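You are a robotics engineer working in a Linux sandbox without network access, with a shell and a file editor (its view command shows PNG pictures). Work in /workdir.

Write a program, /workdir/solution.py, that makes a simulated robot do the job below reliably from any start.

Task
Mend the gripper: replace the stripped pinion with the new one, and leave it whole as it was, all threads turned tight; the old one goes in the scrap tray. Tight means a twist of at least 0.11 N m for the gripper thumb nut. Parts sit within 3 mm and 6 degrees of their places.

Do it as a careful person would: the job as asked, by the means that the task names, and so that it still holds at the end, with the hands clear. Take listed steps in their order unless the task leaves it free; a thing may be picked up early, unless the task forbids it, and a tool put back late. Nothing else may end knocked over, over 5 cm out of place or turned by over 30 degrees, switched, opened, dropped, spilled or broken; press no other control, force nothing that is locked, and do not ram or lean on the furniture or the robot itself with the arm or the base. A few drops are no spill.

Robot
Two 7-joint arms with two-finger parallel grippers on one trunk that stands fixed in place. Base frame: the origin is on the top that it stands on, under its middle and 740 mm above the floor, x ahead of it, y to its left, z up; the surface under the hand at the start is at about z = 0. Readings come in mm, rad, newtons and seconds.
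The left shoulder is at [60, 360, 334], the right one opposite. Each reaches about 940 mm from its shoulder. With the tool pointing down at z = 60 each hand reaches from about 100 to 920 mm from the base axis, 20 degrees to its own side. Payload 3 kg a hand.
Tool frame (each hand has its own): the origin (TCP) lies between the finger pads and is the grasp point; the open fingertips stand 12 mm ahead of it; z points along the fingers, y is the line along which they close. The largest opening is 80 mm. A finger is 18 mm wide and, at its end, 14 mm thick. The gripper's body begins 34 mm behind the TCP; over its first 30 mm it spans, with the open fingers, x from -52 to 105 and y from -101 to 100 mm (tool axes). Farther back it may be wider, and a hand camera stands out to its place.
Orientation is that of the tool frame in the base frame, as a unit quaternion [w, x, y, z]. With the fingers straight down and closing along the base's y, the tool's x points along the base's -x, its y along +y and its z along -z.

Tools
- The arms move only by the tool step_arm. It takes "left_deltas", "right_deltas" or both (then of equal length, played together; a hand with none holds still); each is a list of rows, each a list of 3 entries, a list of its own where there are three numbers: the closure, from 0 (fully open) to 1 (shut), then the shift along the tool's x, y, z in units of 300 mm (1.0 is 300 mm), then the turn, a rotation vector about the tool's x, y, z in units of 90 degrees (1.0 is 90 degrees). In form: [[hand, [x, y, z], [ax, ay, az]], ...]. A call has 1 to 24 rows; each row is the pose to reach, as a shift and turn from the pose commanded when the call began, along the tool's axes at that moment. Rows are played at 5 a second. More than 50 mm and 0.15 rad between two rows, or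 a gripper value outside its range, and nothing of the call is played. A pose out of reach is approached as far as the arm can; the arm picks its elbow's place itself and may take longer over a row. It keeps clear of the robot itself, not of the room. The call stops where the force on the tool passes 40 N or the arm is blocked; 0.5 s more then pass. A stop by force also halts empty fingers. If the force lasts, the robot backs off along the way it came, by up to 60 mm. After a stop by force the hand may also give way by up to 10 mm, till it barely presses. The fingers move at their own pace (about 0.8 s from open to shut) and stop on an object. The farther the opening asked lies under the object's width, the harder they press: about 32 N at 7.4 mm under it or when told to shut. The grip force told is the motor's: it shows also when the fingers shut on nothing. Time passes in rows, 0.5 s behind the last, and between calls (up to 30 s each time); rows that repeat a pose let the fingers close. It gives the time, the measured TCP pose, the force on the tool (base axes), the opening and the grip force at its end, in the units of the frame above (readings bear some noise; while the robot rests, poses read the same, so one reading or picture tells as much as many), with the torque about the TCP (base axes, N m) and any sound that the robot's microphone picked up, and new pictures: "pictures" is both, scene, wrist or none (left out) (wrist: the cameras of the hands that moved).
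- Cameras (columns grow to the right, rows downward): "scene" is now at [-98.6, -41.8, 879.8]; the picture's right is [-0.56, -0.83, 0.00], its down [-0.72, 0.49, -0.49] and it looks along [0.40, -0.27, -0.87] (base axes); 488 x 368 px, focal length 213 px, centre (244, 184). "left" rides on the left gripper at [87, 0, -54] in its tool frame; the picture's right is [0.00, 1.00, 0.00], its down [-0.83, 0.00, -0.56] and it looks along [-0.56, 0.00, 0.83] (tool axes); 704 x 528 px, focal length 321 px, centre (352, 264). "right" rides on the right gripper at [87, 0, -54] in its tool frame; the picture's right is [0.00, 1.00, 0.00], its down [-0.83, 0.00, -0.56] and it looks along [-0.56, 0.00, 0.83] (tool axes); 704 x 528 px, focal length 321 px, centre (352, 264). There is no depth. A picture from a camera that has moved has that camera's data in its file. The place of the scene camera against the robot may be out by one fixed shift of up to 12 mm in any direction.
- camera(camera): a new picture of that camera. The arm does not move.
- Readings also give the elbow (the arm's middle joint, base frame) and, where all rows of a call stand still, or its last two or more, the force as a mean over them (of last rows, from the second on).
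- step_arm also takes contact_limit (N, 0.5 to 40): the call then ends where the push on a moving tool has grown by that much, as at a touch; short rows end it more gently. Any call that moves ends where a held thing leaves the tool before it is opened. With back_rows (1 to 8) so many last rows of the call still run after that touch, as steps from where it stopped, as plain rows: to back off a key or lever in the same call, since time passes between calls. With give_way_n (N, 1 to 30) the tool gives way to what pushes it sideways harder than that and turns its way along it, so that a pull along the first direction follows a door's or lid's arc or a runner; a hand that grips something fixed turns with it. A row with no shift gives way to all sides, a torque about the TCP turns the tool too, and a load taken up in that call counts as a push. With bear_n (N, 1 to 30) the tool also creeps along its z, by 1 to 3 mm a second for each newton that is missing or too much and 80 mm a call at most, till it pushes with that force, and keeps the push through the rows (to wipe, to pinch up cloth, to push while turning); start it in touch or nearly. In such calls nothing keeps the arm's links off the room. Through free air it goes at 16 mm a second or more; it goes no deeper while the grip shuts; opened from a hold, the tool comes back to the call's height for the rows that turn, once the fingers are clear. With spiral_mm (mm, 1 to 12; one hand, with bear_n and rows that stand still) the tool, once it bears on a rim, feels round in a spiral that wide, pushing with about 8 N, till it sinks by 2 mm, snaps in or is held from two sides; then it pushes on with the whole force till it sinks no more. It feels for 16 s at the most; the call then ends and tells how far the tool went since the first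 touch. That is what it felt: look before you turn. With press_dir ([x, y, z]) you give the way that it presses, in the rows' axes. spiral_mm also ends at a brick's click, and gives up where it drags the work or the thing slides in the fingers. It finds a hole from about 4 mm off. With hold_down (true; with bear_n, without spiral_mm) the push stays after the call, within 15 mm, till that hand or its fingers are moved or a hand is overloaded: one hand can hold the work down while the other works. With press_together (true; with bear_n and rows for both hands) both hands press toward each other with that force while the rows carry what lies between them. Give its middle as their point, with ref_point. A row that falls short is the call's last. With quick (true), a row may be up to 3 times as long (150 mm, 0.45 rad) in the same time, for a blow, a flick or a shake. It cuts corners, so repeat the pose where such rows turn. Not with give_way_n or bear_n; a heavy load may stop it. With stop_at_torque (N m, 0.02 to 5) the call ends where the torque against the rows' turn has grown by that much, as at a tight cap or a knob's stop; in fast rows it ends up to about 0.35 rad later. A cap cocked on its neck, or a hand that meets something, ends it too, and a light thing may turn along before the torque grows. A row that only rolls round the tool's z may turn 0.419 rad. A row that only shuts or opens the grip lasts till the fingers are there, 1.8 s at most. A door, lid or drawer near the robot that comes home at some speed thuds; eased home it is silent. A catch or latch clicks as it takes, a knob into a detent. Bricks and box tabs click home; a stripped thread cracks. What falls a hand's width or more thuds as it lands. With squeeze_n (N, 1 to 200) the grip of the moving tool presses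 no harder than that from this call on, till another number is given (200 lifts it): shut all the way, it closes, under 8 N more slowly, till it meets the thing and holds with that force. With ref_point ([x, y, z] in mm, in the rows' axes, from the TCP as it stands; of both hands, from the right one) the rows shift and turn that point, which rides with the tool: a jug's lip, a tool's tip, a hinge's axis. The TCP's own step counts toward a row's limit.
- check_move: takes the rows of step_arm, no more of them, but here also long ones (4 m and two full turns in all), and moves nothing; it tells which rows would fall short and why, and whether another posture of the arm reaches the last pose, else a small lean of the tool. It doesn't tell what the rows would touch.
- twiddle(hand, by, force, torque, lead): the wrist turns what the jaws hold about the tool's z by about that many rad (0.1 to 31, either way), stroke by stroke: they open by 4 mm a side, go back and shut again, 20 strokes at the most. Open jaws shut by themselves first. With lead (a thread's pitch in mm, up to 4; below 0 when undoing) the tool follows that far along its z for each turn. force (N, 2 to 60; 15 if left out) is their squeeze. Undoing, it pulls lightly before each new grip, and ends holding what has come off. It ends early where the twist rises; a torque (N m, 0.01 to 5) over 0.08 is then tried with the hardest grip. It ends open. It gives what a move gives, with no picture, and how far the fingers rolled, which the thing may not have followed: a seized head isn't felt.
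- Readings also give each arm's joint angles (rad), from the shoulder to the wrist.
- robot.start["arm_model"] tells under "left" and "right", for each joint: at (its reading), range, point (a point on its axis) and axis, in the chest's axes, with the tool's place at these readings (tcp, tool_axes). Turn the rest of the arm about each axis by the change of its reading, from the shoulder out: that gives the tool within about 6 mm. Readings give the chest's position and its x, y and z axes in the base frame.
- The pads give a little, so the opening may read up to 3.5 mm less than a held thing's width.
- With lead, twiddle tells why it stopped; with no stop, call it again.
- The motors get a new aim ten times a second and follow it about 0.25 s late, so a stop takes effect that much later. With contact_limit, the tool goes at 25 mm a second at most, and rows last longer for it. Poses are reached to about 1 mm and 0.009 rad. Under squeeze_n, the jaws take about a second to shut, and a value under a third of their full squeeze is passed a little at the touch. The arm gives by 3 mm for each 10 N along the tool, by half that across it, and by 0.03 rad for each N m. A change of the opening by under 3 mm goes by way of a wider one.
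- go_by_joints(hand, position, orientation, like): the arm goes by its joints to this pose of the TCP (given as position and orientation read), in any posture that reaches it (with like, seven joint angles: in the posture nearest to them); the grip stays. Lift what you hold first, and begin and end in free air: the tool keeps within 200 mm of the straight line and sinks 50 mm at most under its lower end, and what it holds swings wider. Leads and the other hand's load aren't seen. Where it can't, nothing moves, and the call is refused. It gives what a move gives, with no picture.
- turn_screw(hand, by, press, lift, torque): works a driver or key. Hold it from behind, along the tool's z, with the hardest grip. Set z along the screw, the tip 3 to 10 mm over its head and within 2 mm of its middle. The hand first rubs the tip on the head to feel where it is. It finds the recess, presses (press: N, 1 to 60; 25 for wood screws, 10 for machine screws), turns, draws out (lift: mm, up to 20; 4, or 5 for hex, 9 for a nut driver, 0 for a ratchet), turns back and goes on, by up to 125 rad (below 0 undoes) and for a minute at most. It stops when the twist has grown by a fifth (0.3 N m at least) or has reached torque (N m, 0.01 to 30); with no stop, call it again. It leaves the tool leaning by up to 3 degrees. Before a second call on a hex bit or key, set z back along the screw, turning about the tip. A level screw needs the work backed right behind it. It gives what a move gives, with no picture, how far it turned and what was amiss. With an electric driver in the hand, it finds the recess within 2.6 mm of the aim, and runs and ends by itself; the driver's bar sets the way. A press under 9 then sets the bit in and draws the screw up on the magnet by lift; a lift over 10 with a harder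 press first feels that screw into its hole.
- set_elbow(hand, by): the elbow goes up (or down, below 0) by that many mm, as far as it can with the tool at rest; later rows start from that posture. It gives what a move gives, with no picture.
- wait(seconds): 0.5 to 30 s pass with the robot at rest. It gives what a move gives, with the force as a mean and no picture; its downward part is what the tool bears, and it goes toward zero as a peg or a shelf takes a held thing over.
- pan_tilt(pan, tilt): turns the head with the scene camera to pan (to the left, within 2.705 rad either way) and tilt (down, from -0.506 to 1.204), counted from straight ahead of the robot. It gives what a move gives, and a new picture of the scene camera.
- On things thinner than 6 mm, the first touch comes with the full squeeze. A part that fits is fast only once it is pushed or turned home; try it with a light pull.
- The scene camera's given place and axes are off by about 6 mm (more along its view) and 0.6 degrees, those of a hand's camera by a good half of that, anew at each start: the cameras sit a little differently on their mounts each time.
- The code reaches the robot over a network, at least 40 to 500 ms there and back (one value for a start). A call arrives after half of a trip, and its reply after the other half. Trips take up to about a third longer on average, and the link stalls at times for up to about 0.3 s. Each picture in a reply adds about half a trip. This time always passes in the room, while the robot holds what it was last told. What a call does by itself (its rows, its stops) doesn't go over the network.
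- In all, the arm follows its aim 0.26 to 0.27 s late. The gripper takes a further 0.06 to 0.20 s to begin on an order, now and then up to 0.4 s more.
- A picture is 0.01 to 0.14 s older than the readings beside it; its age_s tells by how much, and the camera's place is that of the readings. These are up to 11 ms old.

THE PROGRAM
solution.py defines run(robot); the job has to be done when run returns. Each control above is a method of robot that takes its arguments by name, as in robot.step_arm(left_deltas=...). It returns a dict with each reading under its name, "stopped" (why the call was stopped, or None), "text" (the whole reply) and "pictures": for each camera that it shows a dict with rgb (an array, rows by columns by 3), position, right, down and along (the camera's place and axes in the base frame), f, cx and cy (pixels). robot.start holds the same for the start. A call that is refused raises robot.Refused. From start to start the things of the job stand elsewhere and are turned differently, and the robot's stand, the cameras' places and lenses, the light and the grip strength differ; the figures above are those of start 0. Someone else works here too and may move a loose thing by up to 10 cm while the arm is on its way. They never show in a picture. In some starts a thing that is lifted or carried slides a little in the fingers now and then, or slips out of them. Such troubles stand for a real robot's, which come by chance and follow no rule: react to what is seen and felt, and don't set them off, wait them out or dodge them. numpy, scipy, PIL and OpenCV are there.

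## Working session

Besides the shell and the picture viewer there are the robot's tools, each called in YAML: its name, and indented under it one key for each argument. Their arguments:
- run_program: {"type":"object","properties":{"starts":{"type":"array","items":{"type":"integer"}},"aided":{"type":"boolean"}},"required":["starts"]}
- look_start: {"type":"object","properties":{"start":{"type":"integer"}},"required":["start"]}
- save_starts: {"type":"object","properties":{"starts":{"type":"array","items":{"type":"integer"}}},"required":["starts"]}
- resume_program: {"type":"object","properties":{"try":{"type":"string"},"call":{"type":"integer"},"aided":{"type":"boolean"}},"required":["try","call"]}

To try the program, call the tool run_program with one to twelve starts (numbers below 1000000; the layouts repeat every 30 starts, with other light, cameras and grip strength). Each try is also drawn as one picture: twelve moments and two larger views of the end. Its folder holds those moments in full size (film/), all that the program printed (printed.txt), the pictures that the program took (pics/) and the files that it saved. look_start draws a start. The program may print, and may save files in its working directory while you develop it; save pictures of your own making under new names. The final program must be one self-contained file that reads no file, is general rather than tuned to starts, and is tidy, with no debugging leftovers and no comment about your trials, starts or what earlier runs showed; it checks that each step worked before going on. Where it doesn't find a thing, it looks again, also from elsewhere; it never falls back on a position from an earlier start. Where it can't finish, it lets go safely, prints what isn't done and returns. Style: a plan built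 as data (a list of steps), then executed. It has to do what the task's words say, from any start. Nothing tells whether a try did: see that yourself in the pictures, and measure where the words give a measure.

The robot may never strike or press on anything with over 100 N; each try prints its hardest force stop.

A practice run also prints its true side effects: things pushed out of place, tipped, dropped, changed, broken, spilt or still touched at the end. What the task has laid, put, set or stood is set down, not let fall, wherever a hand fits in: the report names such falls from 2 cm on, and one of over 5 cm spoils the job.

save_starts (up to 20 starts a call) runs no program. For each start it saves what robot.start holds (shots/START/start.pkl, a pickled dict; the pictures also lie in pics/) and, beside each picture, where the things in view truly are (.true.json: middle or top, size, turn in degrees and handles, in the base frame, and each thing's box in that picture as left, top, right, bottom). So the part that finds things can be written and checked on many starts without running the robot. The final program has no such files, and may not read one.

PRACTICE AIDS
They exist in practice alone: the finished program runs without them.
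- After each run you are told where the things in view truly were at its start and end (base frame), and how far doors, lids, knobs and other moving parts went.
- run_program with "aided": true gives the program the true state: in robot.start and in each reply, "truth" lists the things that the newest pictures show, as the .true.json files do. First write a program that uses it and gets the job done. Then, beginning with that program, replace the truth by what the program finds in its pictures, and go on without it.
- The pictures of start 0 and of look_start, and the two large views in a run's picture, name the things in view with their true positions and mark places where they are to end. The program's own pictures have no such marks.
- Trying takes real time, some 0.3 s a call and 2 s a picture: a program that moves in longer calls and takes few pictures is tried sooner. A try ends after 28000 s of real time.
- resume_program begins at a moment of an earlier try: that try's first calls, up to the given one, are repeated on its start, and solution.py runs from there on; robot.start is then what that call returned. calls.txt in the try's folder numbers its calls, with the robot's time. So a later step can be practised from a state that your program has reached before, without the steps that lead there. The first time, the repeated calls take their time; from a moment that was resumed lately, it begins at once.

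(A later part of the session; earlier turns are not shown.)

```bash
cd /workdir; cat dev/src/c_hand.py
```

```text
# ---------------------------------------------------------------- Moving

class Hand:
    """One arm. `aim` is the pose last commanded, `pose` the one last measured.

    `load` is the part in its fingers, `hold` that part's pose in the tool frame and `held` its width there.
    """
    OPEN = 80

    def __init__(self, robot, side):
        self.robot, self.side = robot, side
        self.outward = 1 if side == 'left' else -1
        self.shoulder = np.array([60.0, 360.0 * self.outward])
        self.mount, self.wood, self.calibrated = np.eye(4), None, False
        self.rest = pointing(self.point(380, 1.2 * self.outward, 390), 1.2 * self.outward)
        self.load = self.hold = self.held = None
        self.read(robot.start)
        self.aim, self.opening = self.pose, self.OPEN

    def read(self, reply):
        w, x, y, z = reply[self.side + '_orientation']
        self.pose = frame(reply[self.side + '_position'], Rotation.from_quat([x, y, z, w]).as_rotvec())
        self.width, self.push = reply[self.side + '_grip_width'], reply[self.side + '_wrist_force'][2]
        self.twist, self.joints, self.reply = reply[self.side + '_ft_torque'][2], reply[self.side + '_joint angles'], reply

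    def polar(self, point):
        """A point's distance and bearing from the shoulder, and its height."""
        x, y = point[:2] - self.shoulder
        return np.array([np.hypot(x, y), np.arctan2(y, x), point[2]])

    def point(self, distance, bearing, z):
        return np.r_[self.shoulder + distance * np.array([np.cos(bearing), np.sin(bearing)]), z]

    def easy_yaw(self, point):
        """The yaw at which the last joint is in the middle of its range."""
        return self.polar(point)[1] - self.outward * PI / 4

    def yaw(self, pose):
        easy = self.easy_yaw(pose[:3, 3])
        return easy + wrap(heading(pose) - easy)

    def eased(self, pose):
        """Poses near this one at which the arm moves freely; none if it does so here."""
        place = self.polar(pose[:3, 3])
        frees = [np.clip(place, (340, -widest, 0), (640, widest, 500)) for widest in (1.0, 0.5)]
        return [] if np.allclose(place, frees[0]) else [frame(self.point(*free) - pose[:3, 3]) @ pose for free in frees]

    def line(self, start, goal, pace=40):
        """Poses from start to goal, `pace` mm apart, that swing round the shoulder."""
        a, b = self.polar(start[:3, 3]), self.polar(goal[:3, 3])
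        spin = self.yaw(goal) - self.yaw(start)
        lean = rotvec(inv(flat(0, 0, 0, spin) @ start) @ goal)
        count = int(max(norm((b - a) * (1, max(a[0], b[0]), 1)) / pace, (abs(spin) + norm(lean)) / 0.14)) + 1
        poses = []
        for t in np.arange(1, count + 1) / count:
            pose = flat(0, 0, 0, t * spin) @ start @ frame(turn=t * lean)
            pose[:3, 3] = self.point(*(a + t * (b - a)))
            poses.append(pose)
        return poses

    def rows(self, poses, opening):
        steps = [inv(self.aim) @ pose for pose in poses]
        return {self.side + '_deltas': [[1 - opening / self.OPEN, (step[:3, 3] / 300).tolist(),
                                         (rotvec(step) / (PI / 2)).tolist()] for step in steps]}

    def reaches(self, poses):
        some = poses[::-int(np.ceil(len(poses) / 24))][::-1]
        try:
            return 'every row is in reach' in self.robot.check_move(**self.rows(some, self.opening))['text']
        except self.robot.Refused:
            return False

    def follow(self, poses, opening=None, **options):
        """Go through the poses. Tells whether a touch or twist named in `options` ended the move."""
        if opening is not None and not self.load:
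            self.opening = opening
        for first in range(0, len(poses), 24):
            some = poses[first:first + 24]
            self.read(self.robot.step_arm(**self.rows(some, self.opening), **options))
            stop, short = self.reply['stopped'] or '', 'out of reach' in self.reply['text']
            self.aim = self.pose if stop or short or 'bear_n' in options else some[-1]
            if self.load and ('left the tool' in stop or self.width < self.held - 4.5):
                part, self.load = self.load, None
                part.pose, part.known = flat(*self.pose[:2, 3], 0, heading(self.pose @ self.hold)), False
                raise Fault(f'the {part.name} slipped out of the fingers')
            if 'asked' in stop:
                return True
            if stop or short:
                raise Halt(stop or 'a pose was out of reach')
        return False

    def go(self, goal=None, opening=None, pace=40, **options):
        return self.follow(self.line(self.aim, self.aim if goal is None else goal, pace), opening, **options)

    def swivel(self):
        """Much rolling of the wrist lets the elbow creep sideways, which narrows the arm's reach."""
        return max(abs(self.joints[2]), abs(self.joints[4]) - 0.4)

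    def raise_elbow(self):
        if self.swivel() > 0.9:
            self.read(self.robot.set_elbow(hand=self.side, by=120))

    def unwind(self):
        """Go through free air to the place of rest, into a posture with the elbow on top."""
        x, y, z, w = Rotation.from_matrix(self.rest[:3, :3]).as_quat().tolist()
        self.read(self.robot.go_by_joints(hand=self.side, position=self.rest[:3, 3].tolist(), orientation=[w, x, y, z],
                                          like=[-self.outward * heading(self.rest), -0.5, 0, 2.4, 0, 1.2, 0]))
        self.aim = self.pose if self.reply['stopped'] else self.rest

    def settle(self, goal):
        """Take out what the arm stands off the goal."""
        for _ in range(5):
            error, twist = goal[:3, 3] - self.pose[:3, 3], rotvec(inv(self.pose) @ goal)
            if norm(error[:2]) < 0.3 and abs(error[2]) < 1 and norm(twist) < 0.008:
                return
            self.go(frame(0.7 * error) @ self.aim @ frame(turn=0.5 * twist))

    def rub(self, goal, width, twist):
        """Bear lightly on the load and rub it round about the goal, so that it sinks in where it fits."""
        centre = raised(goal, self.aim[2, 3] - goal[2, 3])
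        pivot = frame((centre @ self.hold)[:3, 3])
        poses = []
        for phase in np.arange(1, 25) * PI / 24:
            swell = np.sqrt(abs(np.sin(phase)))
            x, y = swell * width * np.cos(7 * phase), swell * width * np.sin(7 * phase)
            poses.append(pivot @ flat(x, y, 0, swell * twist * np.sin(4 * phase)) @ inv(pivot) @ centre)
        self.follow(poses, bear_n=4)

    def close_on(self, part, width=None):
        width, opening = width or part.width, self.opening
        self.follow([self.aim] * 2, max(width - 8.5, 0))
        if abs(self.width - width) > max(3, 0.18 * width):
            self.go(opening=opening)
            raise Fault(f'the fingers did not close on the {part.name}')
        self.held = self.width

    def lift_force(self):
        """The mean upward force on the tool at rest."""
        self.follow([self.aim] * 8)
        return self.reply[self.side + '_mean force'][2]

    def look(self):
        self.follow([self.aim], pictures='wrist')
        y = self.width / 2
        finger = [prism(oblong(10.5, 8, y=y + 7.5), -9, 13.5),
                  prism(oblong(12, 14, y=y + 20), -40, -6, oblong(11, 8, y=y + 9))]
        fingers = [carry(self.pose, solid * (1, side, 1)) for solid in finger for side in (1, -1)]
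        view = View(self.reply['pictures'][self.side], self.mount, fingers, self.wood)
        self.wood = view.wood
        return view

    def lowest(self, tool):
        """How high the load's lowest point is with the tool at this pose."""
        return carry(tool @ self.hold, self.load.shape.points)[:, 2].min()

    def standing(self, spot, yaw, pitch):
        """The tool's pose at which its load, or else a fingertip, comes down on the spot."""
        tool = pointing((0, 0, 0), yaw, pitch)
        lowest = min(self.lowest(tool), *carry(tool, [(-10, 0, 14), (10, 0, 14)])[:, 2])
        x, y, _ = carry(tool @ self.hold, self.load.shape.middle)
        return frame(spot[:3, 3] - (x, y, lowest)) @ tool

    def clearance(self, pose, opening, tops):
        """How far the hand at this pose stays from the bench and from obstacles, given by their tops."""
        half = opening / 2
        boxes = [(-10, 10, half + 14, 12), (-12, 12, half + 24, -6), (-35, 35, 101, -34), (-52, 105, 50, -34)]
        if self.load:
            x, y, z = carry(self.hold, self.load.shape.points).T
            boxes.append((x.min() - 1, x.max() + 1, abs(y).max() + 1, z.max()))
        x, y, z = carry(inv(pose), tops[norm(tops[:, :2] - pose[:2, 3], axis=1) < 220]).T
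        gaps = [np.max([near - x, x - far, abs(y) - wide, z - front], 0).min(initial=99) for near, far, wide, front in boxes]
        lowest = min(carry(pose, ring(oblong((far - near) / 2, wide, x=(far + near) / 2), front))[:, 2].min()
                     for near, far, wide, front in boxes[:4])
        return min(gaps) if lowest > 1 else -1


class Strokes:
    """A hand that stands at a thumb nut and turns it, stroke by stroke, between two yaws.

    It presses down all the while, for nothing else keeps the housing from turning along.
    `depth` is how far below its grip it has to aim for that; the arm's give differs with its posture.
    """

    def __init__(self, hand, nut, top, low, high):
        self.hand, self.nut, self.low, self.high = hand, nut, low, high
        self.top, self.turned, self.halts, self.twists = top, 0.0, 0, []
        self.press, self.depth = 17.0, 3.0
        self.place = hand.aim[:3, 3] - (0, 0, top)

    def at(self, yaw, dz=0.0):
        return pointing(self.place + (0, 0, self.top + dz), yaw)

    def roll(self, yaw, step, dz=0.0, rise=0.0, **options):
        hand, start = self.hand, self.hand.yaw(self.hand.aim)
        count = int(abs(yaw - start) / step) + 1
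        shares = np.arange(1, count + 1) / count
        return hand.follow([self.at(start + (yaw - start) * t, dz + rise * t) for t in shares], **options)

    def bear_down(self, yaw):
        hand = self.hand
        hand.follow([self.at(yaw, -self.depth * share) for share in (0, 0.4, 0.8, 1)], self.nut.width - 8.5)
        if abs(hand.width - self.nut.width) > 3:
            raise Fault(f'the fingers did not close on the {self.nut.name}')
        while hand.push < self.press - 3 and self.depth < 7:
            self.depth += 1
            hand.go(self.at(yaw, -self.depth))
        if hand.push > self.press + 4:
            self.depth -= 1
            hand.go(self.at(yaw, -self.depth))

    def give_in(self, target):
        """After a halt on the way to the target yaw: press less, or keep short of that place."""
        yaw = self.hand.yaw(self.hand.pose)
        self.halts += 1
        if self.hand.reply['stopped']:
            self.press, self.depth = max(self.press - 2, 13), max(self.depth - 2, 2)
        elif target > yaw:
            self.high = yaw - 0.15
        else:
            self.low = yaw + 0.15
        if self.halts > 5 or self.high - self.low < 0.45:
            raise Fault(f'the hand is hindered in turning the {self.nut.name}')

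    def mean_twist(self, count):
        """Over the last so many steps, for single readings scatter widely."""
        return sum(self.twists[-count:]) / count

    def wring(self, target):
        """Turn step by step, keeping up the press and reading the twist, till the nut is tight. Tells whether it is."""
        hand, yaw, depth = self.hand, self.hand.yaw(self.hand.aim), self.depth
        while yaw > target:
            yaw = max(yaw - (0.1 if len(self.twists) > 8 and self.mean_twist(3) < SNUG / 2 else 0.03), target)
            if hand.push < self.press - 2 and hand.pose[2, 3] > TIGHT_TOP - 2 and depth < 10:
                depth += 0.4
            hand.follow([self.at(yaw, -depth)])
            self.twists.append(hand.twist)
            if any(self.mean_twist(count) > twist for count, twist in TIGHT):
                return True
            if self.mean_twist(40) > SNUG:
                raise Fault(f'the {self.nut.name} slips before it is tight')
        return False

    def stroke(self, turn, step=None, **options):
        """One stroke, which undoes the nut if `turn` is above 0; with no `step` it wrings. Tells whether the twist ended it."""
        hand, tight = self.hand, False
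        start = target = (self.low + self.high - turn) / 2
        hand.raise_elbow()
        try:
            self.roll(start, 0.4)
            self.bear_down(start)
            target = start + turn
            rise = self.top_after(turn) - self.top
            tight = self.roll(target, step, -self.depth, rise, **options) if step else self.wring(target)
        except Halt:
            self.give_in(target)
        turned = 0 if target == start else hand.yaw(hand.aim) - start
        self.top, self.turned = self.top_after(turned), self.turned + turned
        hand.go(self.at(hand.yaw(hand.aim)))
        hand.go(opening=self.nut.opening)
        return tight

    def top_after(self, turn):
        return np.clip(self.top + LEAD * turn / (2 * PI), TIGHT_TOP, LOOSE_TOP)

    def wind(self, turns, step=None, **options):
        end = self.turned + turns * 2 * PI
        while abs(left := end - self.turned) > 0.1:
            if self.stroke(left / np.ceil(abs(left) / (self.high - self.low)), step, **options):
                return True
        return False

    def draw_up(self):
        """Run the nut down: briskly at first, and slowly where it may come snug. Tells whether it did."""
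        brisk = max((self.top - TIGHT_TOP) / LEAD - 1.3, 0)
        self.wind(-brisk, 0.4, stop_at_torque=JAMMED)
        return self.wind(-3, 0.12, stop_at_torque=SNUG)

    def is_free(self):
        """Lift the nut a little: while the thread still holds, the housing hangs on it."""
        hand, middle = self.hand, self.at((self.low + self.high) / 2)
        hand.go(middle)
        empty = hand.lift_force()
        hand.close_on(self.nut)
        hand.go(raised(middle, 4), pace=2)
        free = hand.lift_force() > empty - 0.9
        if not free:
            hand.go(middle, pace=2)
            hand.go(opening=self.nut.opening)
        return free
```

```bash
cd /workdir; sed -n 1,520p dev/src/d_job.py
```

```text
# ---------------------------------------------------------------- The job

LEAD = 1.0                              # the studs' pitch
TIGHT_TOP, LOOSE_TOP = 71.0, 77.0       # the top of a nut that is screwed home, and of one that lies on its thread
JAW_TOP, SPREAD = 94.0, 12.0            # the jaws' height, and how far each can be slid outward
PITCH_RADIUS = 15.0                     # the pinion's
HOVER = 135.0                           # the empty hand looks at the housing from this height
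OVER_STUDS, OVER_BENCH = 83.0, 36.0     # a load is carried no higher than it needs to be
SNUG, JAMMED = 0.09, 0.15               # the twists in N m that end a slow and a brisk stroke
TIGHT = ((8, 0.16), (20, 0.135))        # a nut is tight where the mean of so many readings of its twist passes that


@dataclass(eq=False)
class Thing:
    name: str
    shape: Shape
    pose: np.ndarray = None
    known: bool = False         # its pose has been measured from close by

    def turns(self):
        """The turns about its own axis that leave it as it is."""
        return [flat(0, 0, 0, yaw) for yaw in np.arange(0, 6.28, self.shape.period or PI / 12)]

    def move_to(self, pose):
        """Of the poses that look like this one, take the one nearest to its last."""
        equals = [pose @ turn for turn in self.turns()]
        self.pose = min(equals, key=lambda other: norm(rotvec(inv(self.pose) @ other)))


@dataclass
class Section:
    """Where a part can be held if it lies awkwardly."""
    width: float
    middles: list
    slant: float = PI           # how far the fingers may slant from its axis
    rolls: tuple = (0,)         # how the line along which they close may be turned about its length
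    asides: tuple = (0,)        # how far off their middle they may take it


@dataclass(eq=False)
class Part(Thing):
    grips: list = None          # where the tool takes it, in its own frame
    width: float = 0            # between the fingers that hold it
    opening: float = 0          # of the fingers that come for it
    seat: np.ndarray = None     # its pose in the housing, as it is put in
    lead_in: float = 0          # how far above its seat it can first meet the housing
    twist: float = 0            # how far it is turned to and fro when it catches on its way in
    play: tuple = None          # how far it may shift and turn in the fingers
    sections: list = None       # where else it can be held
    fitted: bool = True         # it sits in the housing
    handle: np.ndarray = None   # the tool's pose in its frame when it was lifted out

    def handles(self, pose, pitches=(0,)):
        """The tool's poses that hold it, at this pose, by its usual grip."""
        return [pose @ turn @ pointing(grip, 0, pitch) for turn, grip, pitch in product(self.turns(), self.grips, pitches)]

    def as_before(self, pose):
        """The tool's pose that holds it, at this pose, the way it was lifted out."""
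        return None if self.handle is None else pose @ self.handle


def thumb_nut(name, y):
    return Part(name, NUT, grips=[(0, 0, 16)], width=23, opening=31, seat=flat(0, y, 61), lead_in=6,
                play=(0.5, 0, 3, 0, 0, 0), sections=[Section(23, [(0, 0, 10.5)], asides=(0, 5, -5))])


def pinion(name, shape, fitted):
    hub, gear = Section(15, [(0, 0, 17)], slant=0.55), Section(30, [(0, 0, 5.2)], asides=(0, 5, -5))
    return Part(name, shape, grips=[(0, 0, 26.5)], width=15, opening=27, seat=flat(0, 0, 36), lead_in=20, twist=0.17,
                play=(0.5, 0, 3, 0, 0, 0), sections=[hub, gear], fitted=fitted)


def bearing_bridge():
    middles = [(x, 0, 4) for x in range(-40, 41, 4)]
    by_edges = Section(27, middles, slant=0.8, rolls=(0, 0.25, -0.25))
    by_faces = Section(8, middles[::2], slant=0.8, rolls=(1.57, 1.3, 1.84, -1.57, -1.3, -1.84))
    return Part('bearing bridge', BRIDGE, grips=[(27, 0, 13.3), (-27, 0, 13.3)], width=27, opening=35, lead_in=20,
                seat=flat(0, 0, 47, PI / 2), twist=0.025, play=(3, 0, 3, 0, 0.1, 0), sections=[by_edges, by_faces])


def area(half_x, half_y, z, x=0.0, y=0.0):
    """Points that cover a level oblong."""
    xs, ys = np.meshgrid(*(np.linspace(-half, half, int(half / 4) + 2) for half in (half_x, half_y)))
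    return ring(np.c_[xs.ravel() + x, ys.ravel() + y], z)


TRAY_FLOOR = 4.0
HOUSING_TOPS = np.vstack([area(70, 31, 47), area(12, 50, 47), *(ring(circle(3)[::4] + (0, y), 67) for y in (40, -40))])
JAW_TOPS = np.vstack([area(5, 9, JAW_TOP, 40.5), area(7.5, 17, 53, 44.5, -8.5)])
TRAY_TOPS = np.vstack([along_edges(sides(ring(oblong(60, 45), 24)), 6)[0], area(55, 40, TRAY_FLOOR)])


class Job:
    """What is known of the things, and the steps of the plan. A step that raises Fault may be run again."""

    def __init__(self, robot):
        self.hands = [Hand(robot, 'left'), Hand(robot, 'right')]
        self.hand = self.worker = self.handiest = None
        self.housing, self.tray = Thing('gripper housing', HOUSING), Thing('scrap tray', TRAY)
        self.nuts = [thumb_nut('first thumb nut', 40), thumb_nut('second thumb nut', -40)]
        self.bridge = bearing_bridge()
        self.old, self.new = pinion('stripped pinion', OLD_PINION, True), pinion('new pinion', NEW_PINION, False)
        self.parts = [*self.nuts, self.bridge, self.old, self.new]
        self.jaws = [Part('jaw', JAW, width=18, opening=32, seat=flat(0, 0, 0, yaw)) for yaw in (0, PI)]
        self.ear = Part("housing's ear", HOUSING, grips=[(44.5, 0, 51.5), (-44.5, 0, 51.5)], width=23, opening=33,
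                        seat=flat(0, 0, 0, PI / 2))
        self.places = np.zeros(2)       # how far out the jaws stand
        self.bench = self.home = self.left_at = self.jaw_homes = None
        self.bad_spots, self.bad_grips = [], []

    # ---- Getting about

    def loose(self):
        return [part for part in self.parts if not part.fitted and part is not self.hand.load]

    def obstacles(self, without=()):
        """The tops of what stands on the bench. Fitted parts count as a piece of the housing."""
        fitted = [carry(part.seat, part.shape.points[::5]) for part in self.parts if part.fitted]
        jaws = [carry(jaw.seat, JAW_TOPS + (place, 0, 0)) for jaw, place in zip(self.jaws, self.places)]
        tops = [(self.housing, np.vstack([HOUSING_TOPS, *jaws, *fitted])), (self.tray, TRAY_TOPS),
                *((part, part.shape.points[::5]) for part in self.loose())]
        return np.vstack([self.bench.tops] + [carry(thing.pose, top) for thing, top in tops if thing not in without])

    def outlets(self, pose):
        """The ways to set out from a pose: where to go first, and the lowest pose from which to travel on.

        A load leaves the housing along the lane between the jaws, by the nearer end. A cramped arm moves out into the open.
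        """
        hand, housing = self.hand, self.housing.pose
        outlets = [(other, other) for other in (pose, *hand.eased(pose))]
        if hand.load:
            x, y, _ = carry(inv(housing) @ pose @ hand.hold, hand.load.shape.middle)
            for side in (-1, 1):
                if abs(x) < 30 and -20 < side * y < 70:
                    gate = frame((side * (62 + max(hand.load.shape.radius, 30)) - y) * housing[:3, 1]) @ pose
                    outlets.append((gate, raised(gate, OVER_BENCH - hand.lowest(gate))))
        return outlets

    def way(self, goal, opening, then=()):
        """A clear path to the goal, low and short, from which the arm can go on to `then`; None if there is none."""
        hand, tops = self.hand, self.obstacles()
        pace, opening = (28, hand.held) if hand.load else (40, max(opening, hand.opening))

        def leg(a, b):
            return [] if np.allclose(a, b) else hand.line(a, b, pace) + [b]

        def clear(poses, margin):
            return all(hand.clearance(pose, opening, tops) >= margin for pose in poses)

        def peril(path):
            """A load should be neither long on its way nor high up."""
            return sum(max(hand.lowest(pose), 20) ** 2 if hand.load else 1 for pose in path)

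        paths = []
        for (first, out), (last, back) in product(self.outlets(hand.aim), self.outlets(goal)):
            if clear(leg(hand.aim, first) + leg(last, goal), 5.5 if hand.load else 10):
                for height in (0, 60, 70, 80, 95, 122, HOVER, 155, 180, 240, 320, 400):
                    start, end = (raised(pose, max(0, height - pose[2, 3])) for pose in (out, back))
                    if clear([start, *hand.line(start, end, pace / 2)], 10):
                        stops = [hand.aim, first, start, end, last, goal]
                        paths.append(sum(map(leg, stops, stops[1:]), [])[:-1] or [goal])
                        break
        return next((path for path in sorted(paths, key=peril)[:5] if hand.reaches([*path, *then])), None)

    def travel(self, goal, opening=None):
        """Go to the goal. Before a load is carried in between the jaws, look whether the housing has been moved."""
        hand, housing = self.hand, self.housing.pose
        path = self.way(goal, opening or hand.opening)
        if path is None:
            raise Fault('the arm finds no way')
        outside = list(takewhile(lambda pose: apart(pose, housing) > 85, path))
        if hand.load and 0 < len(outside) < len(path) and apart(goal, housing) < 85:
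            hand.follow(outside)
            if self.track(self.housing, hand.look()) and not alike(housing, self.housing.pose, 4, 0.08):
                return self.travel(self.housing.pose @ inv(housing) @ goal)
            path = path[len(outside):]
        hand.follow(path, opening)
        hand.raise_elbow()

    def hover(self, goal):
        """The pose from which the tool goes straight down to the goal."""
        hand = self.hand
        if not hand.load:
            return drawn_back(goal, HOVER - goal[2, 3] if goal[2, 3] > 55 else 50)
        level = OVER_STUDS if hand.lowest(goal) > 25 and apart(goal @ hand.hold, self.housing.pose) < 90 else OVER_BENCH
        return raised(goal, max(level - hand.lowest(goal), 0))

    def choose(self, goals, opening, without=(), like=None, margin=4, cost=lambda goal: 0):
        """The easiest of the tool poses that is clear of obstacles and within reach; None if there is none."""
        hand, tops = self.hand, self.obstacles(without)
        pull, like = (0.02, hand.aim) if like is None else (0.6, like)
        options, failed = [], []
        for goal in goals:
            lean = tilt(goal @ pointing((0, 0, 0), 0))
            twist = abs(hand.yaw(goal) - hand.easy_yaw(goal[:3, 3]))
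            stretch = hand.polar(drawn_back(goal, 170)[:3, 3])[0]
            if lean < 0.8 and twist < 2.65 and 230 < stretch < 795 and (room := hand.clearance(goal, opening, tops)) >= margin:
                change = 8 * abs(hand.yaw(goal) - hand.yaw(like)) + pull * apart(goal, like)
                strain = 10 * max(twist - 1.8, 0) + 80 * lean + 0.6 * max(290 - stretch, stretch - 760, 0)
                options.append((change + strain + cost(goal) - min(room, 22), goal))
        for _, goal in sorted(options, key=lambda option: option[0]):
            if len(failed) < 24 and not any(alike(goal, other, 30, 0.2) for other in failed):
                if self.way(self.hover(goal), opening, then=[raised(goal, -13 if hand.load else -8)]):
                    return goal
                failed.append(goal)
        return None

    def retreat(self):
        """Bring the hand up and out to the side, as far from the wall as it will go, and let the arm unwind there."""
        hand = self.hand
        overhead = [raised(hand.aim, max(height - hand.aim[2, 3], 0)) for height in (350, 280, 220)]
        for goal in hand.line(overhead[0], hand.rest)[::-4] + overhead:
            if path := self.way(goal, hand.opening):
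                hand.follow(path)
                break
        else:
            if hand.aim[2, 3] < 65 or hand.clearance(hand.aim, hand.opening, self.obstacles()) < 20:
                if hand.aim[2, 3] > HOVER - 5:
                    hand.go(frame((-60, 0, 10)) @ hand.aim, pace=15, contact_limit=8)   # away from wall and leaflet
                raise Fault('the arm finds no way up')
        hand.unwind()

    def use(self, hand):
        """Make this the hand that works, with the other one swung out of its way."""
        if hand is not self.hand:
            if self.hand is not None:
                if self.hand.load:
                    self.put_down(hand)
                self.retreat()
            idle = self.hands[hand is self.hands[0]]
            idle.go(pointing(idle.point(700, idle.outward * 2.1, 430), idle.outward * 2.1))
            self.hand = hand
            hand.go(hand.rest)
        if hand.swivel() > 1.3 and not hand.load:
            self.retreat()
        if not hand.calibrated:
            self.calibrate()

    # ---- Finding things

    def look_at(self, point, above, turn=0.0):
        """A view from about `above` mm over the point, with the hand turned from its bearing; None if out of reach."""
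        hand, tops = self.hand, self.obstacles()
        opening = hand.opening if hand.load else Hand.OPEN
        distance, bearing, z = hand.polar(point)
        for back, widest in ((0, PI), (70, 1.1), (150, 0.9)):
            x, y, _ = hand.point(np.clip(distance - back, 300, 760), np.clip(bearing, -widest, widest), 0)
            height = z + above + norm(point[:2] - (x, y))
            goals = (pointing((x, y, min(height + higher, 400)), bearing + turn + slant)
                     for higher, slant in product((0, 50, 110, 190, 280), (0, 0.35, -0.35)))
            for goal in islice((goal for goal in goals if hand.clearance(goal, opening, tops) >= 12), 3):
                if path := self.way(goal, opening):
                    hand.follow(path, opening)
                    return hand.look()
        return None

    def views_of(self, point, stands):
        """What views of the point can be had from the stands, given by height and turn."""
        return list(filter(None, (self.look_at(point, *stand) for stand in stands)))

    def track(self, thing, view):
        """Measure a thing that is thought to stand near its known pose. Tells whether the view bears it out."""
        if view is None:
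            return False
        shape, pose = thing.shape, thing.pose
        matches = [fit([view], shape, pose, ON_LEVEL if shape.period else (10, 10, 0, 0, 0, 0), NEAR)]
        for _, rough in view.sightings(shape)[:2]:
            if apart(rough, pose) < (130 if thing in (self.housing, self.tray) else 25):
                turn = wrap(heading(rough) - heading(pose), shape.period) if shape.period else 0
                start = flat(*rough[:2, 3], pose[2, 3], turn) @ frame(-pose[:3, 3]) @ pose
                matches.append(fit([view], shape, start, ON_LEVEL if shape.period else (10, 10, 0, 0, 0, 0),
                                   WIDE if shape.radius > 40 else NEAR))
        match = best(matches)
        if match.good:
            thing.move_to(match.pose)
        return match.good

    def search(self, thing):
        """Rough poses of what could be the thing, seen from more and more places round where it last was."""
        last, tried = thing.pose, []
        for x, y, above, turn in ((0, 0, 170, 0), (0, 0, 300, 1), (0, 0, 300, -1), (-120, 0, 380, 0),
                                  (0, 260, 380, 0), (0, -260, 380, 0), (130, 0, 380, 0)):
            view = self.look_at(np.r_[last[:2, 3] + (x, y), 0], above, turn)
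            seen = [s for s in view.sightings(thing.shape) if apart(s[1], last) < 450 and self.bench.holds(s[1])] if view else []
            for _, rough in sorted(seen, key=lambda s: apart(s[1], last) / 600 - s[0])[:2]:
                if all(apart(rough, other) > 40 for other in tried):
                    tried.append(rough)
                    yield rough

    def find(self, thing):
        """Look for a thing till it is found and measured."""
        last, thing.known = thing.pose, False
        if isinstance(thing, Part):
            if any(self.examine(thing, rough[:3, 3]) for rough in chain([last], self.search(thing))):
                return
            if thing is self.old and self.examine(thing, self.housing.pose[:3, 3], OLD_PINION_AMONG_RACKS):
                return
        else:
            for rough in self.search(thing):
                thing.pose = flat(*rough[:3, 3], heading(last) + wrap(heading(rough) - heading(last), PI))
                if self.track(thing, self.look_at(rough[:3, 3], 170)):
                    return
                thing.pose = last
        raise Fault(f'the {thing.name} is not to be found')

    def locate(self, part):
        """Find a loose part unless its pose is known, with the other hand's camera if need be."""
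        if not (part.known or part.fitted or part is self.hand.load):
            try:
                self.find(part)
            except Fault:
                self.use(self.other_hand())
                self.find(part)

    def examine(self, part, point, looks=None):
        """Look from several sides for a loose part near the point, and measure how it lies. Tells whether it is there."""
        shape, views, point = looks or part.shape, [], point * (1, 1, 0)
        taken = [carry(self.housing.pose @ other.seat if other.fitted else other.pose, shape.middle)
                 for other in self.parts if other.shape is shape and other is not part]
        if part is self.bridge:
            taken += list(carry(self.housing.pose, area(55, 15, 10)))
        for turns in ((0, 1.1, -1.1), (-2.3 * self.hand.outward,)):
            views += self.views_of(point, [(100, turn) for turn in turns])
            if len(views) > 1 and (match := recognise(views, shape, point, taken)):
                break
        else:
            return False
        pose = match.pose
        if apart(pose, frame(point)) > 50:
            return self.examine(part, pose[:3, 3])
        if apart(pose, self.housing.pose) < 130:
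            any(self.track(self.housing, view) for view in views)
        if tilt(pose) < 0.1 and abs(pose[2, 3]) < 2.5:
            pose = fit(views, shape, flat(*pose[:2, 3], 0, heading(pose)), ON_LEVEL).pose
        offset = inv(self.housing.pose @ part.seat) @ pose
        part.fitted = (norm(offset[:2, 3]) < 2.5 and offset[2, 3] < 2.5 and tilt(offset) < 0.1
                       and (part is not self.bridge or abs(wrap(heading(offset), PI)) < 0.06))
        part.move_to(pose)
        part.known = True
        return True

    def approach(self, thing, goals, opening=None, **options):
        """Hover over the best of the tool poses that `goals` gives for the thing, and look once more.

        Gives that pose, set right by what was seen, and the view; None if no pose is within reach.
        """
        confirmed = False
        for _ in range(4):
            before = thing.pose
            goal = self.choose(goals(), opening or self.hand.held, **options)
            if goal is None and self.hand.swivel() > 0.7 and not self.hand.load:
                self.retreat()
                goal = self.choose(goals(), opening, **options)
            if goal is None:
                return None, None
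            self.travel(self.hover(goal), opening)
            view = self.hand.look()
            if not (self.track(thing, view) or confirmed):
                self.find(thing)
                confirmed = apart(before, thing.pose) < 3
            elif alike(before, thing.pose, 10, 0.3):
                return thing.pose @ inv(before) @ goal, view
        raise Fault(f'the {thing.name} does not stay in its place')

    def approach_housing(self, goals, opening=None, **options):
        goal, view = self.approach(self.housing, goals, opening, without=[self.housing], **options)
        if goal is None:
            self.worker = self.hand if self.hand.load else self.other_hand()
            raise Fault('the hand cannot reach into the housing')
        return goal, view

    # ---- Handling parts

    def descend(self, goal, last=32):
        """Bring the open fingers down round a part, feeling their way for the last stretch."""
        hand = self.hand
        near = drawn_back(goal, last)
        hand.go(near, pace=25)
        hand.settle(near)
        if not hand.go(hand.aim @ inv(near) @ goal, pace=5, contact_limit=5):
            hand.settle(goal)
        elif not alike(hand.pose, goal, 1.5, 0.03):
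            raise Fault('the fingers met something on their way down')

    def grasp(self, part, pose, goal, width=None):
        self.descend(goal, 42 if part.fitted else 32)
        self.hand.close_on(part, width)
        self.lift(part, pose)

    def lift(self, part, pose):
        """Raise the part that the fingers have closed on; off the housing, with a feel for whether it catches."""
        hand = self.hand
        hand.load, hand.hold = part, inv(hand.pose) @ pose
        # The fingers have squared the part up and centred it.
        _, side, axis = hand.hold[:3, :3].T
        across = max(side, axis, key=lambda way: abs(way[1])) if part is self.bridge else np.eye(3)[1] - axis[1] * axis
        hand.hold = frame(turn=np.cross(across, (0, np.sign(across[1]), 0))) @ hand.hold
        hand.hold[1, 3] -= carry(hand.hold, part.shape.middle)[1]
        start, housing = hand.aim, self.housing.pose
        if apart(start, housing) < 100:
            x, _, z = carry(inv(housing) @ pose, part.shape.middle)
            from_under_jaw = frame(-4 * np.sign(x) * (10 < abs(x) < 42 and z > 35) * housing[:3, 0])
            steps = [raised(from_under_jaw @ start, height) for height in (8, part.lead_in + 4)]
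            if hand.follow(hand.line(start, steps[0], 4) + hand.line(*steps, 4), contact_limit=2.5):
                hand.go(start, pace=3, contact_limit=5)
                self.let_go()
                raise Fault(f'the {part.name} does not come out')
        if part.fitted:
            part.fitted, part.handle = False, inv(hand.hold)
        self.rise()

    def rise(self):
        self.hand.go(self.hover(self.hand.aim), pace=15)

    def let_go(self):
        hand = self.hand
        part, hand.load = hand.load, None
        part.pose = hand.pose @ hand.hold
        hand.follow([hand.aim] * 2, max(part.opening, hand.held + 8))
        self.rise()

    def check_hold(self, view):
        """See how the load sits in the fingers; it may have slid."""
        hand = self.hand
        match = fit([view], hand.load.shape, hand.pose @ hand.hold, hand.load.play, axes=hand.pose)
        if match.quality > 0.7 * hand.load.shape.fair:
            hand.hold = inv(hand.pose) @ match.pose

    def between_jaws(self, part, goals):
        """Leave out the tool poses whose fingers would meet the jaws."""
        return [goal for goal in goals if part not in (self.old, self.new)
                or abs(wrap(heading(goal) - heading(self.housing.pose), PI)) < 0.7]

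    def take_out(self, part):
        """Lift a part off its seat, holding it on the side toward which it will leave."""
        def goals():
            return self.between_jaws(part, part.handles(self.housing.pose @ part.seat))

        spot = next(self.spots(part, self.hand), self.housing.pose)
        goal, _ = self.approach_housing(goals, part.opening, cost=lambda goal: 0.6 * apart(goal, spot))
        self.grasp(part, self.housing.pose @ part.seat, goal)

    def untried(self, goals):
        return [goal for goal in goals if not any(alike(goal, bad, 8, 0.3) for bad in self.bad_grips)]

    def pick_up(self, part):
        """Pick up a loose part, by its usual grip if it stands free and upright. Tells whether the hand reaches it."""
        def usual():
            return self.untried(part.handles(part.pose, (0, 0.25, -0.25))) if tilt(part.pose) < 0.1 else []

        def awkward():
            tools = [part.pose @ turn @ frame(turn=(roll, 0, 0)) @ pointing((0, 0, 0), 0, pitch) @ flat(0, 0, 0, skew)
                     for turn, roll, skew in product(part.turns(), section.rolls, skews)
                     for pitch in np.arange(-21, 21) * 0.15 if abs(pitch) <= section.slant]
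            offsets = [(aside, 0, -depth) for aside in section.asides for depth in ((10,) if aside else (9, 11.5, 13.5))]
            return self.untried(frame(part.pose[:3, :3] @ middle) @ tool @ frame(offset) for tool in tools
                                if tool[2, 2] < -0.69 for middle in section.middles for offset in offsets)

        def insecurity(goal):
            depth = norm(carry(part.pose, section.middles) - goal[:3, 3], axis=1).min()
            slant = tilt(inv(part.pose) @ goal @ pointing((0, 0, 0), 0))
            return 5 * depth + 190 * abs(slant - abs(section.rolls[0]))

        if part is self.hand.load:
            return True
        self.locate(part)
        width = part.width
        goal, _ = self.approach(part, usual, part.opening + 4, without=[part], like=part.as_before(part.pose))
        for skews, section in product(((0,), (0.4, -0.4)), part.sections):
            if goal is None:
                width = section.width
                opening = 1.15 * width + 7 + 22 * max(skews)
                goal, _ = self.approach(part, awkward, opening, without=[part], margin=1.5, cost=insecurity)
        if goal is not None:
            self.bad_grips.append(goal)
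            part.known = False
            self.grasp(part, part.pose, goal, width)
            self.bad_grips.clear()
        return goal is not None

    def held_square(self):
        """Tells whether the load is held by its usual grip."""
        hand = self.hand
        return any(alike(inv(hand.hold), handle, 3, 0.05) for handle in hand.load.handles(np.eye(4)))

    def lower(self, goal):
        """Lower the load till it touches, and let go of it if that is at about the level expected."""
        hand = self.hand
        touched = (hand.go(raised(goal, 10), pace=5, contact_limit=4)
                   or hand.go(raised(goal, -12), pace=1.6, contact_limit=2.5))
        if not touched or hand.pose[2, 3] > goal[2, 3] + (8 if self.held_square() else 16):
            hand.go(self.hover(goal), pace=15)
            raise Fault(f'the {hand.load.name} did not come to rest')
        self.let_go()

    def spots(self, part, receiver):
        """Bare places for a part, the handiest first."""
        cells, room = self.bench.cells[::3, ::3].reshape(-1, 3), self.bench.room[::3, ::3].ravel()
        need = max(part.shape.radius + 12, 42)

        def distance(point):
            return norm(cells[:, :2] - point[:2], axis=1)

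        free = (room >= need) & (cells[:, 0] > 140)
        for pose, radius in [(self.housing.pose, 100), (self.home, 80), (self.tray.pose, 80),
                             *((pose, 10) for pose in self.bad_spots),
                             *((other.pose, other.shape.radius + 15) for other in self.loose())]:
            free &= distance(pose[:, 3]) >= radius + need
        cost = distance(self.housing.pose[:, 3]) + 0.5 * distance(self.hand.aim[:, 3]) + 2 * np.maximum(80 - room, 0)
        for hand in self.hands:
            cost += 10 * np.maximum(340 - distance(hand.shoulder), 0)
            cost += (10 if hand in (self.hand, receiver) else 1) * np.maximum(distance(hand.shoulder) - 720, 0)
        for _ in range(12):
            if free.any():
                spot = cells[np.where(free, cost, np.inf).argmin()]
                free &= distance(spot) > 35
                yield flat(*spot)

    def put_down(self, receiver=None):
```

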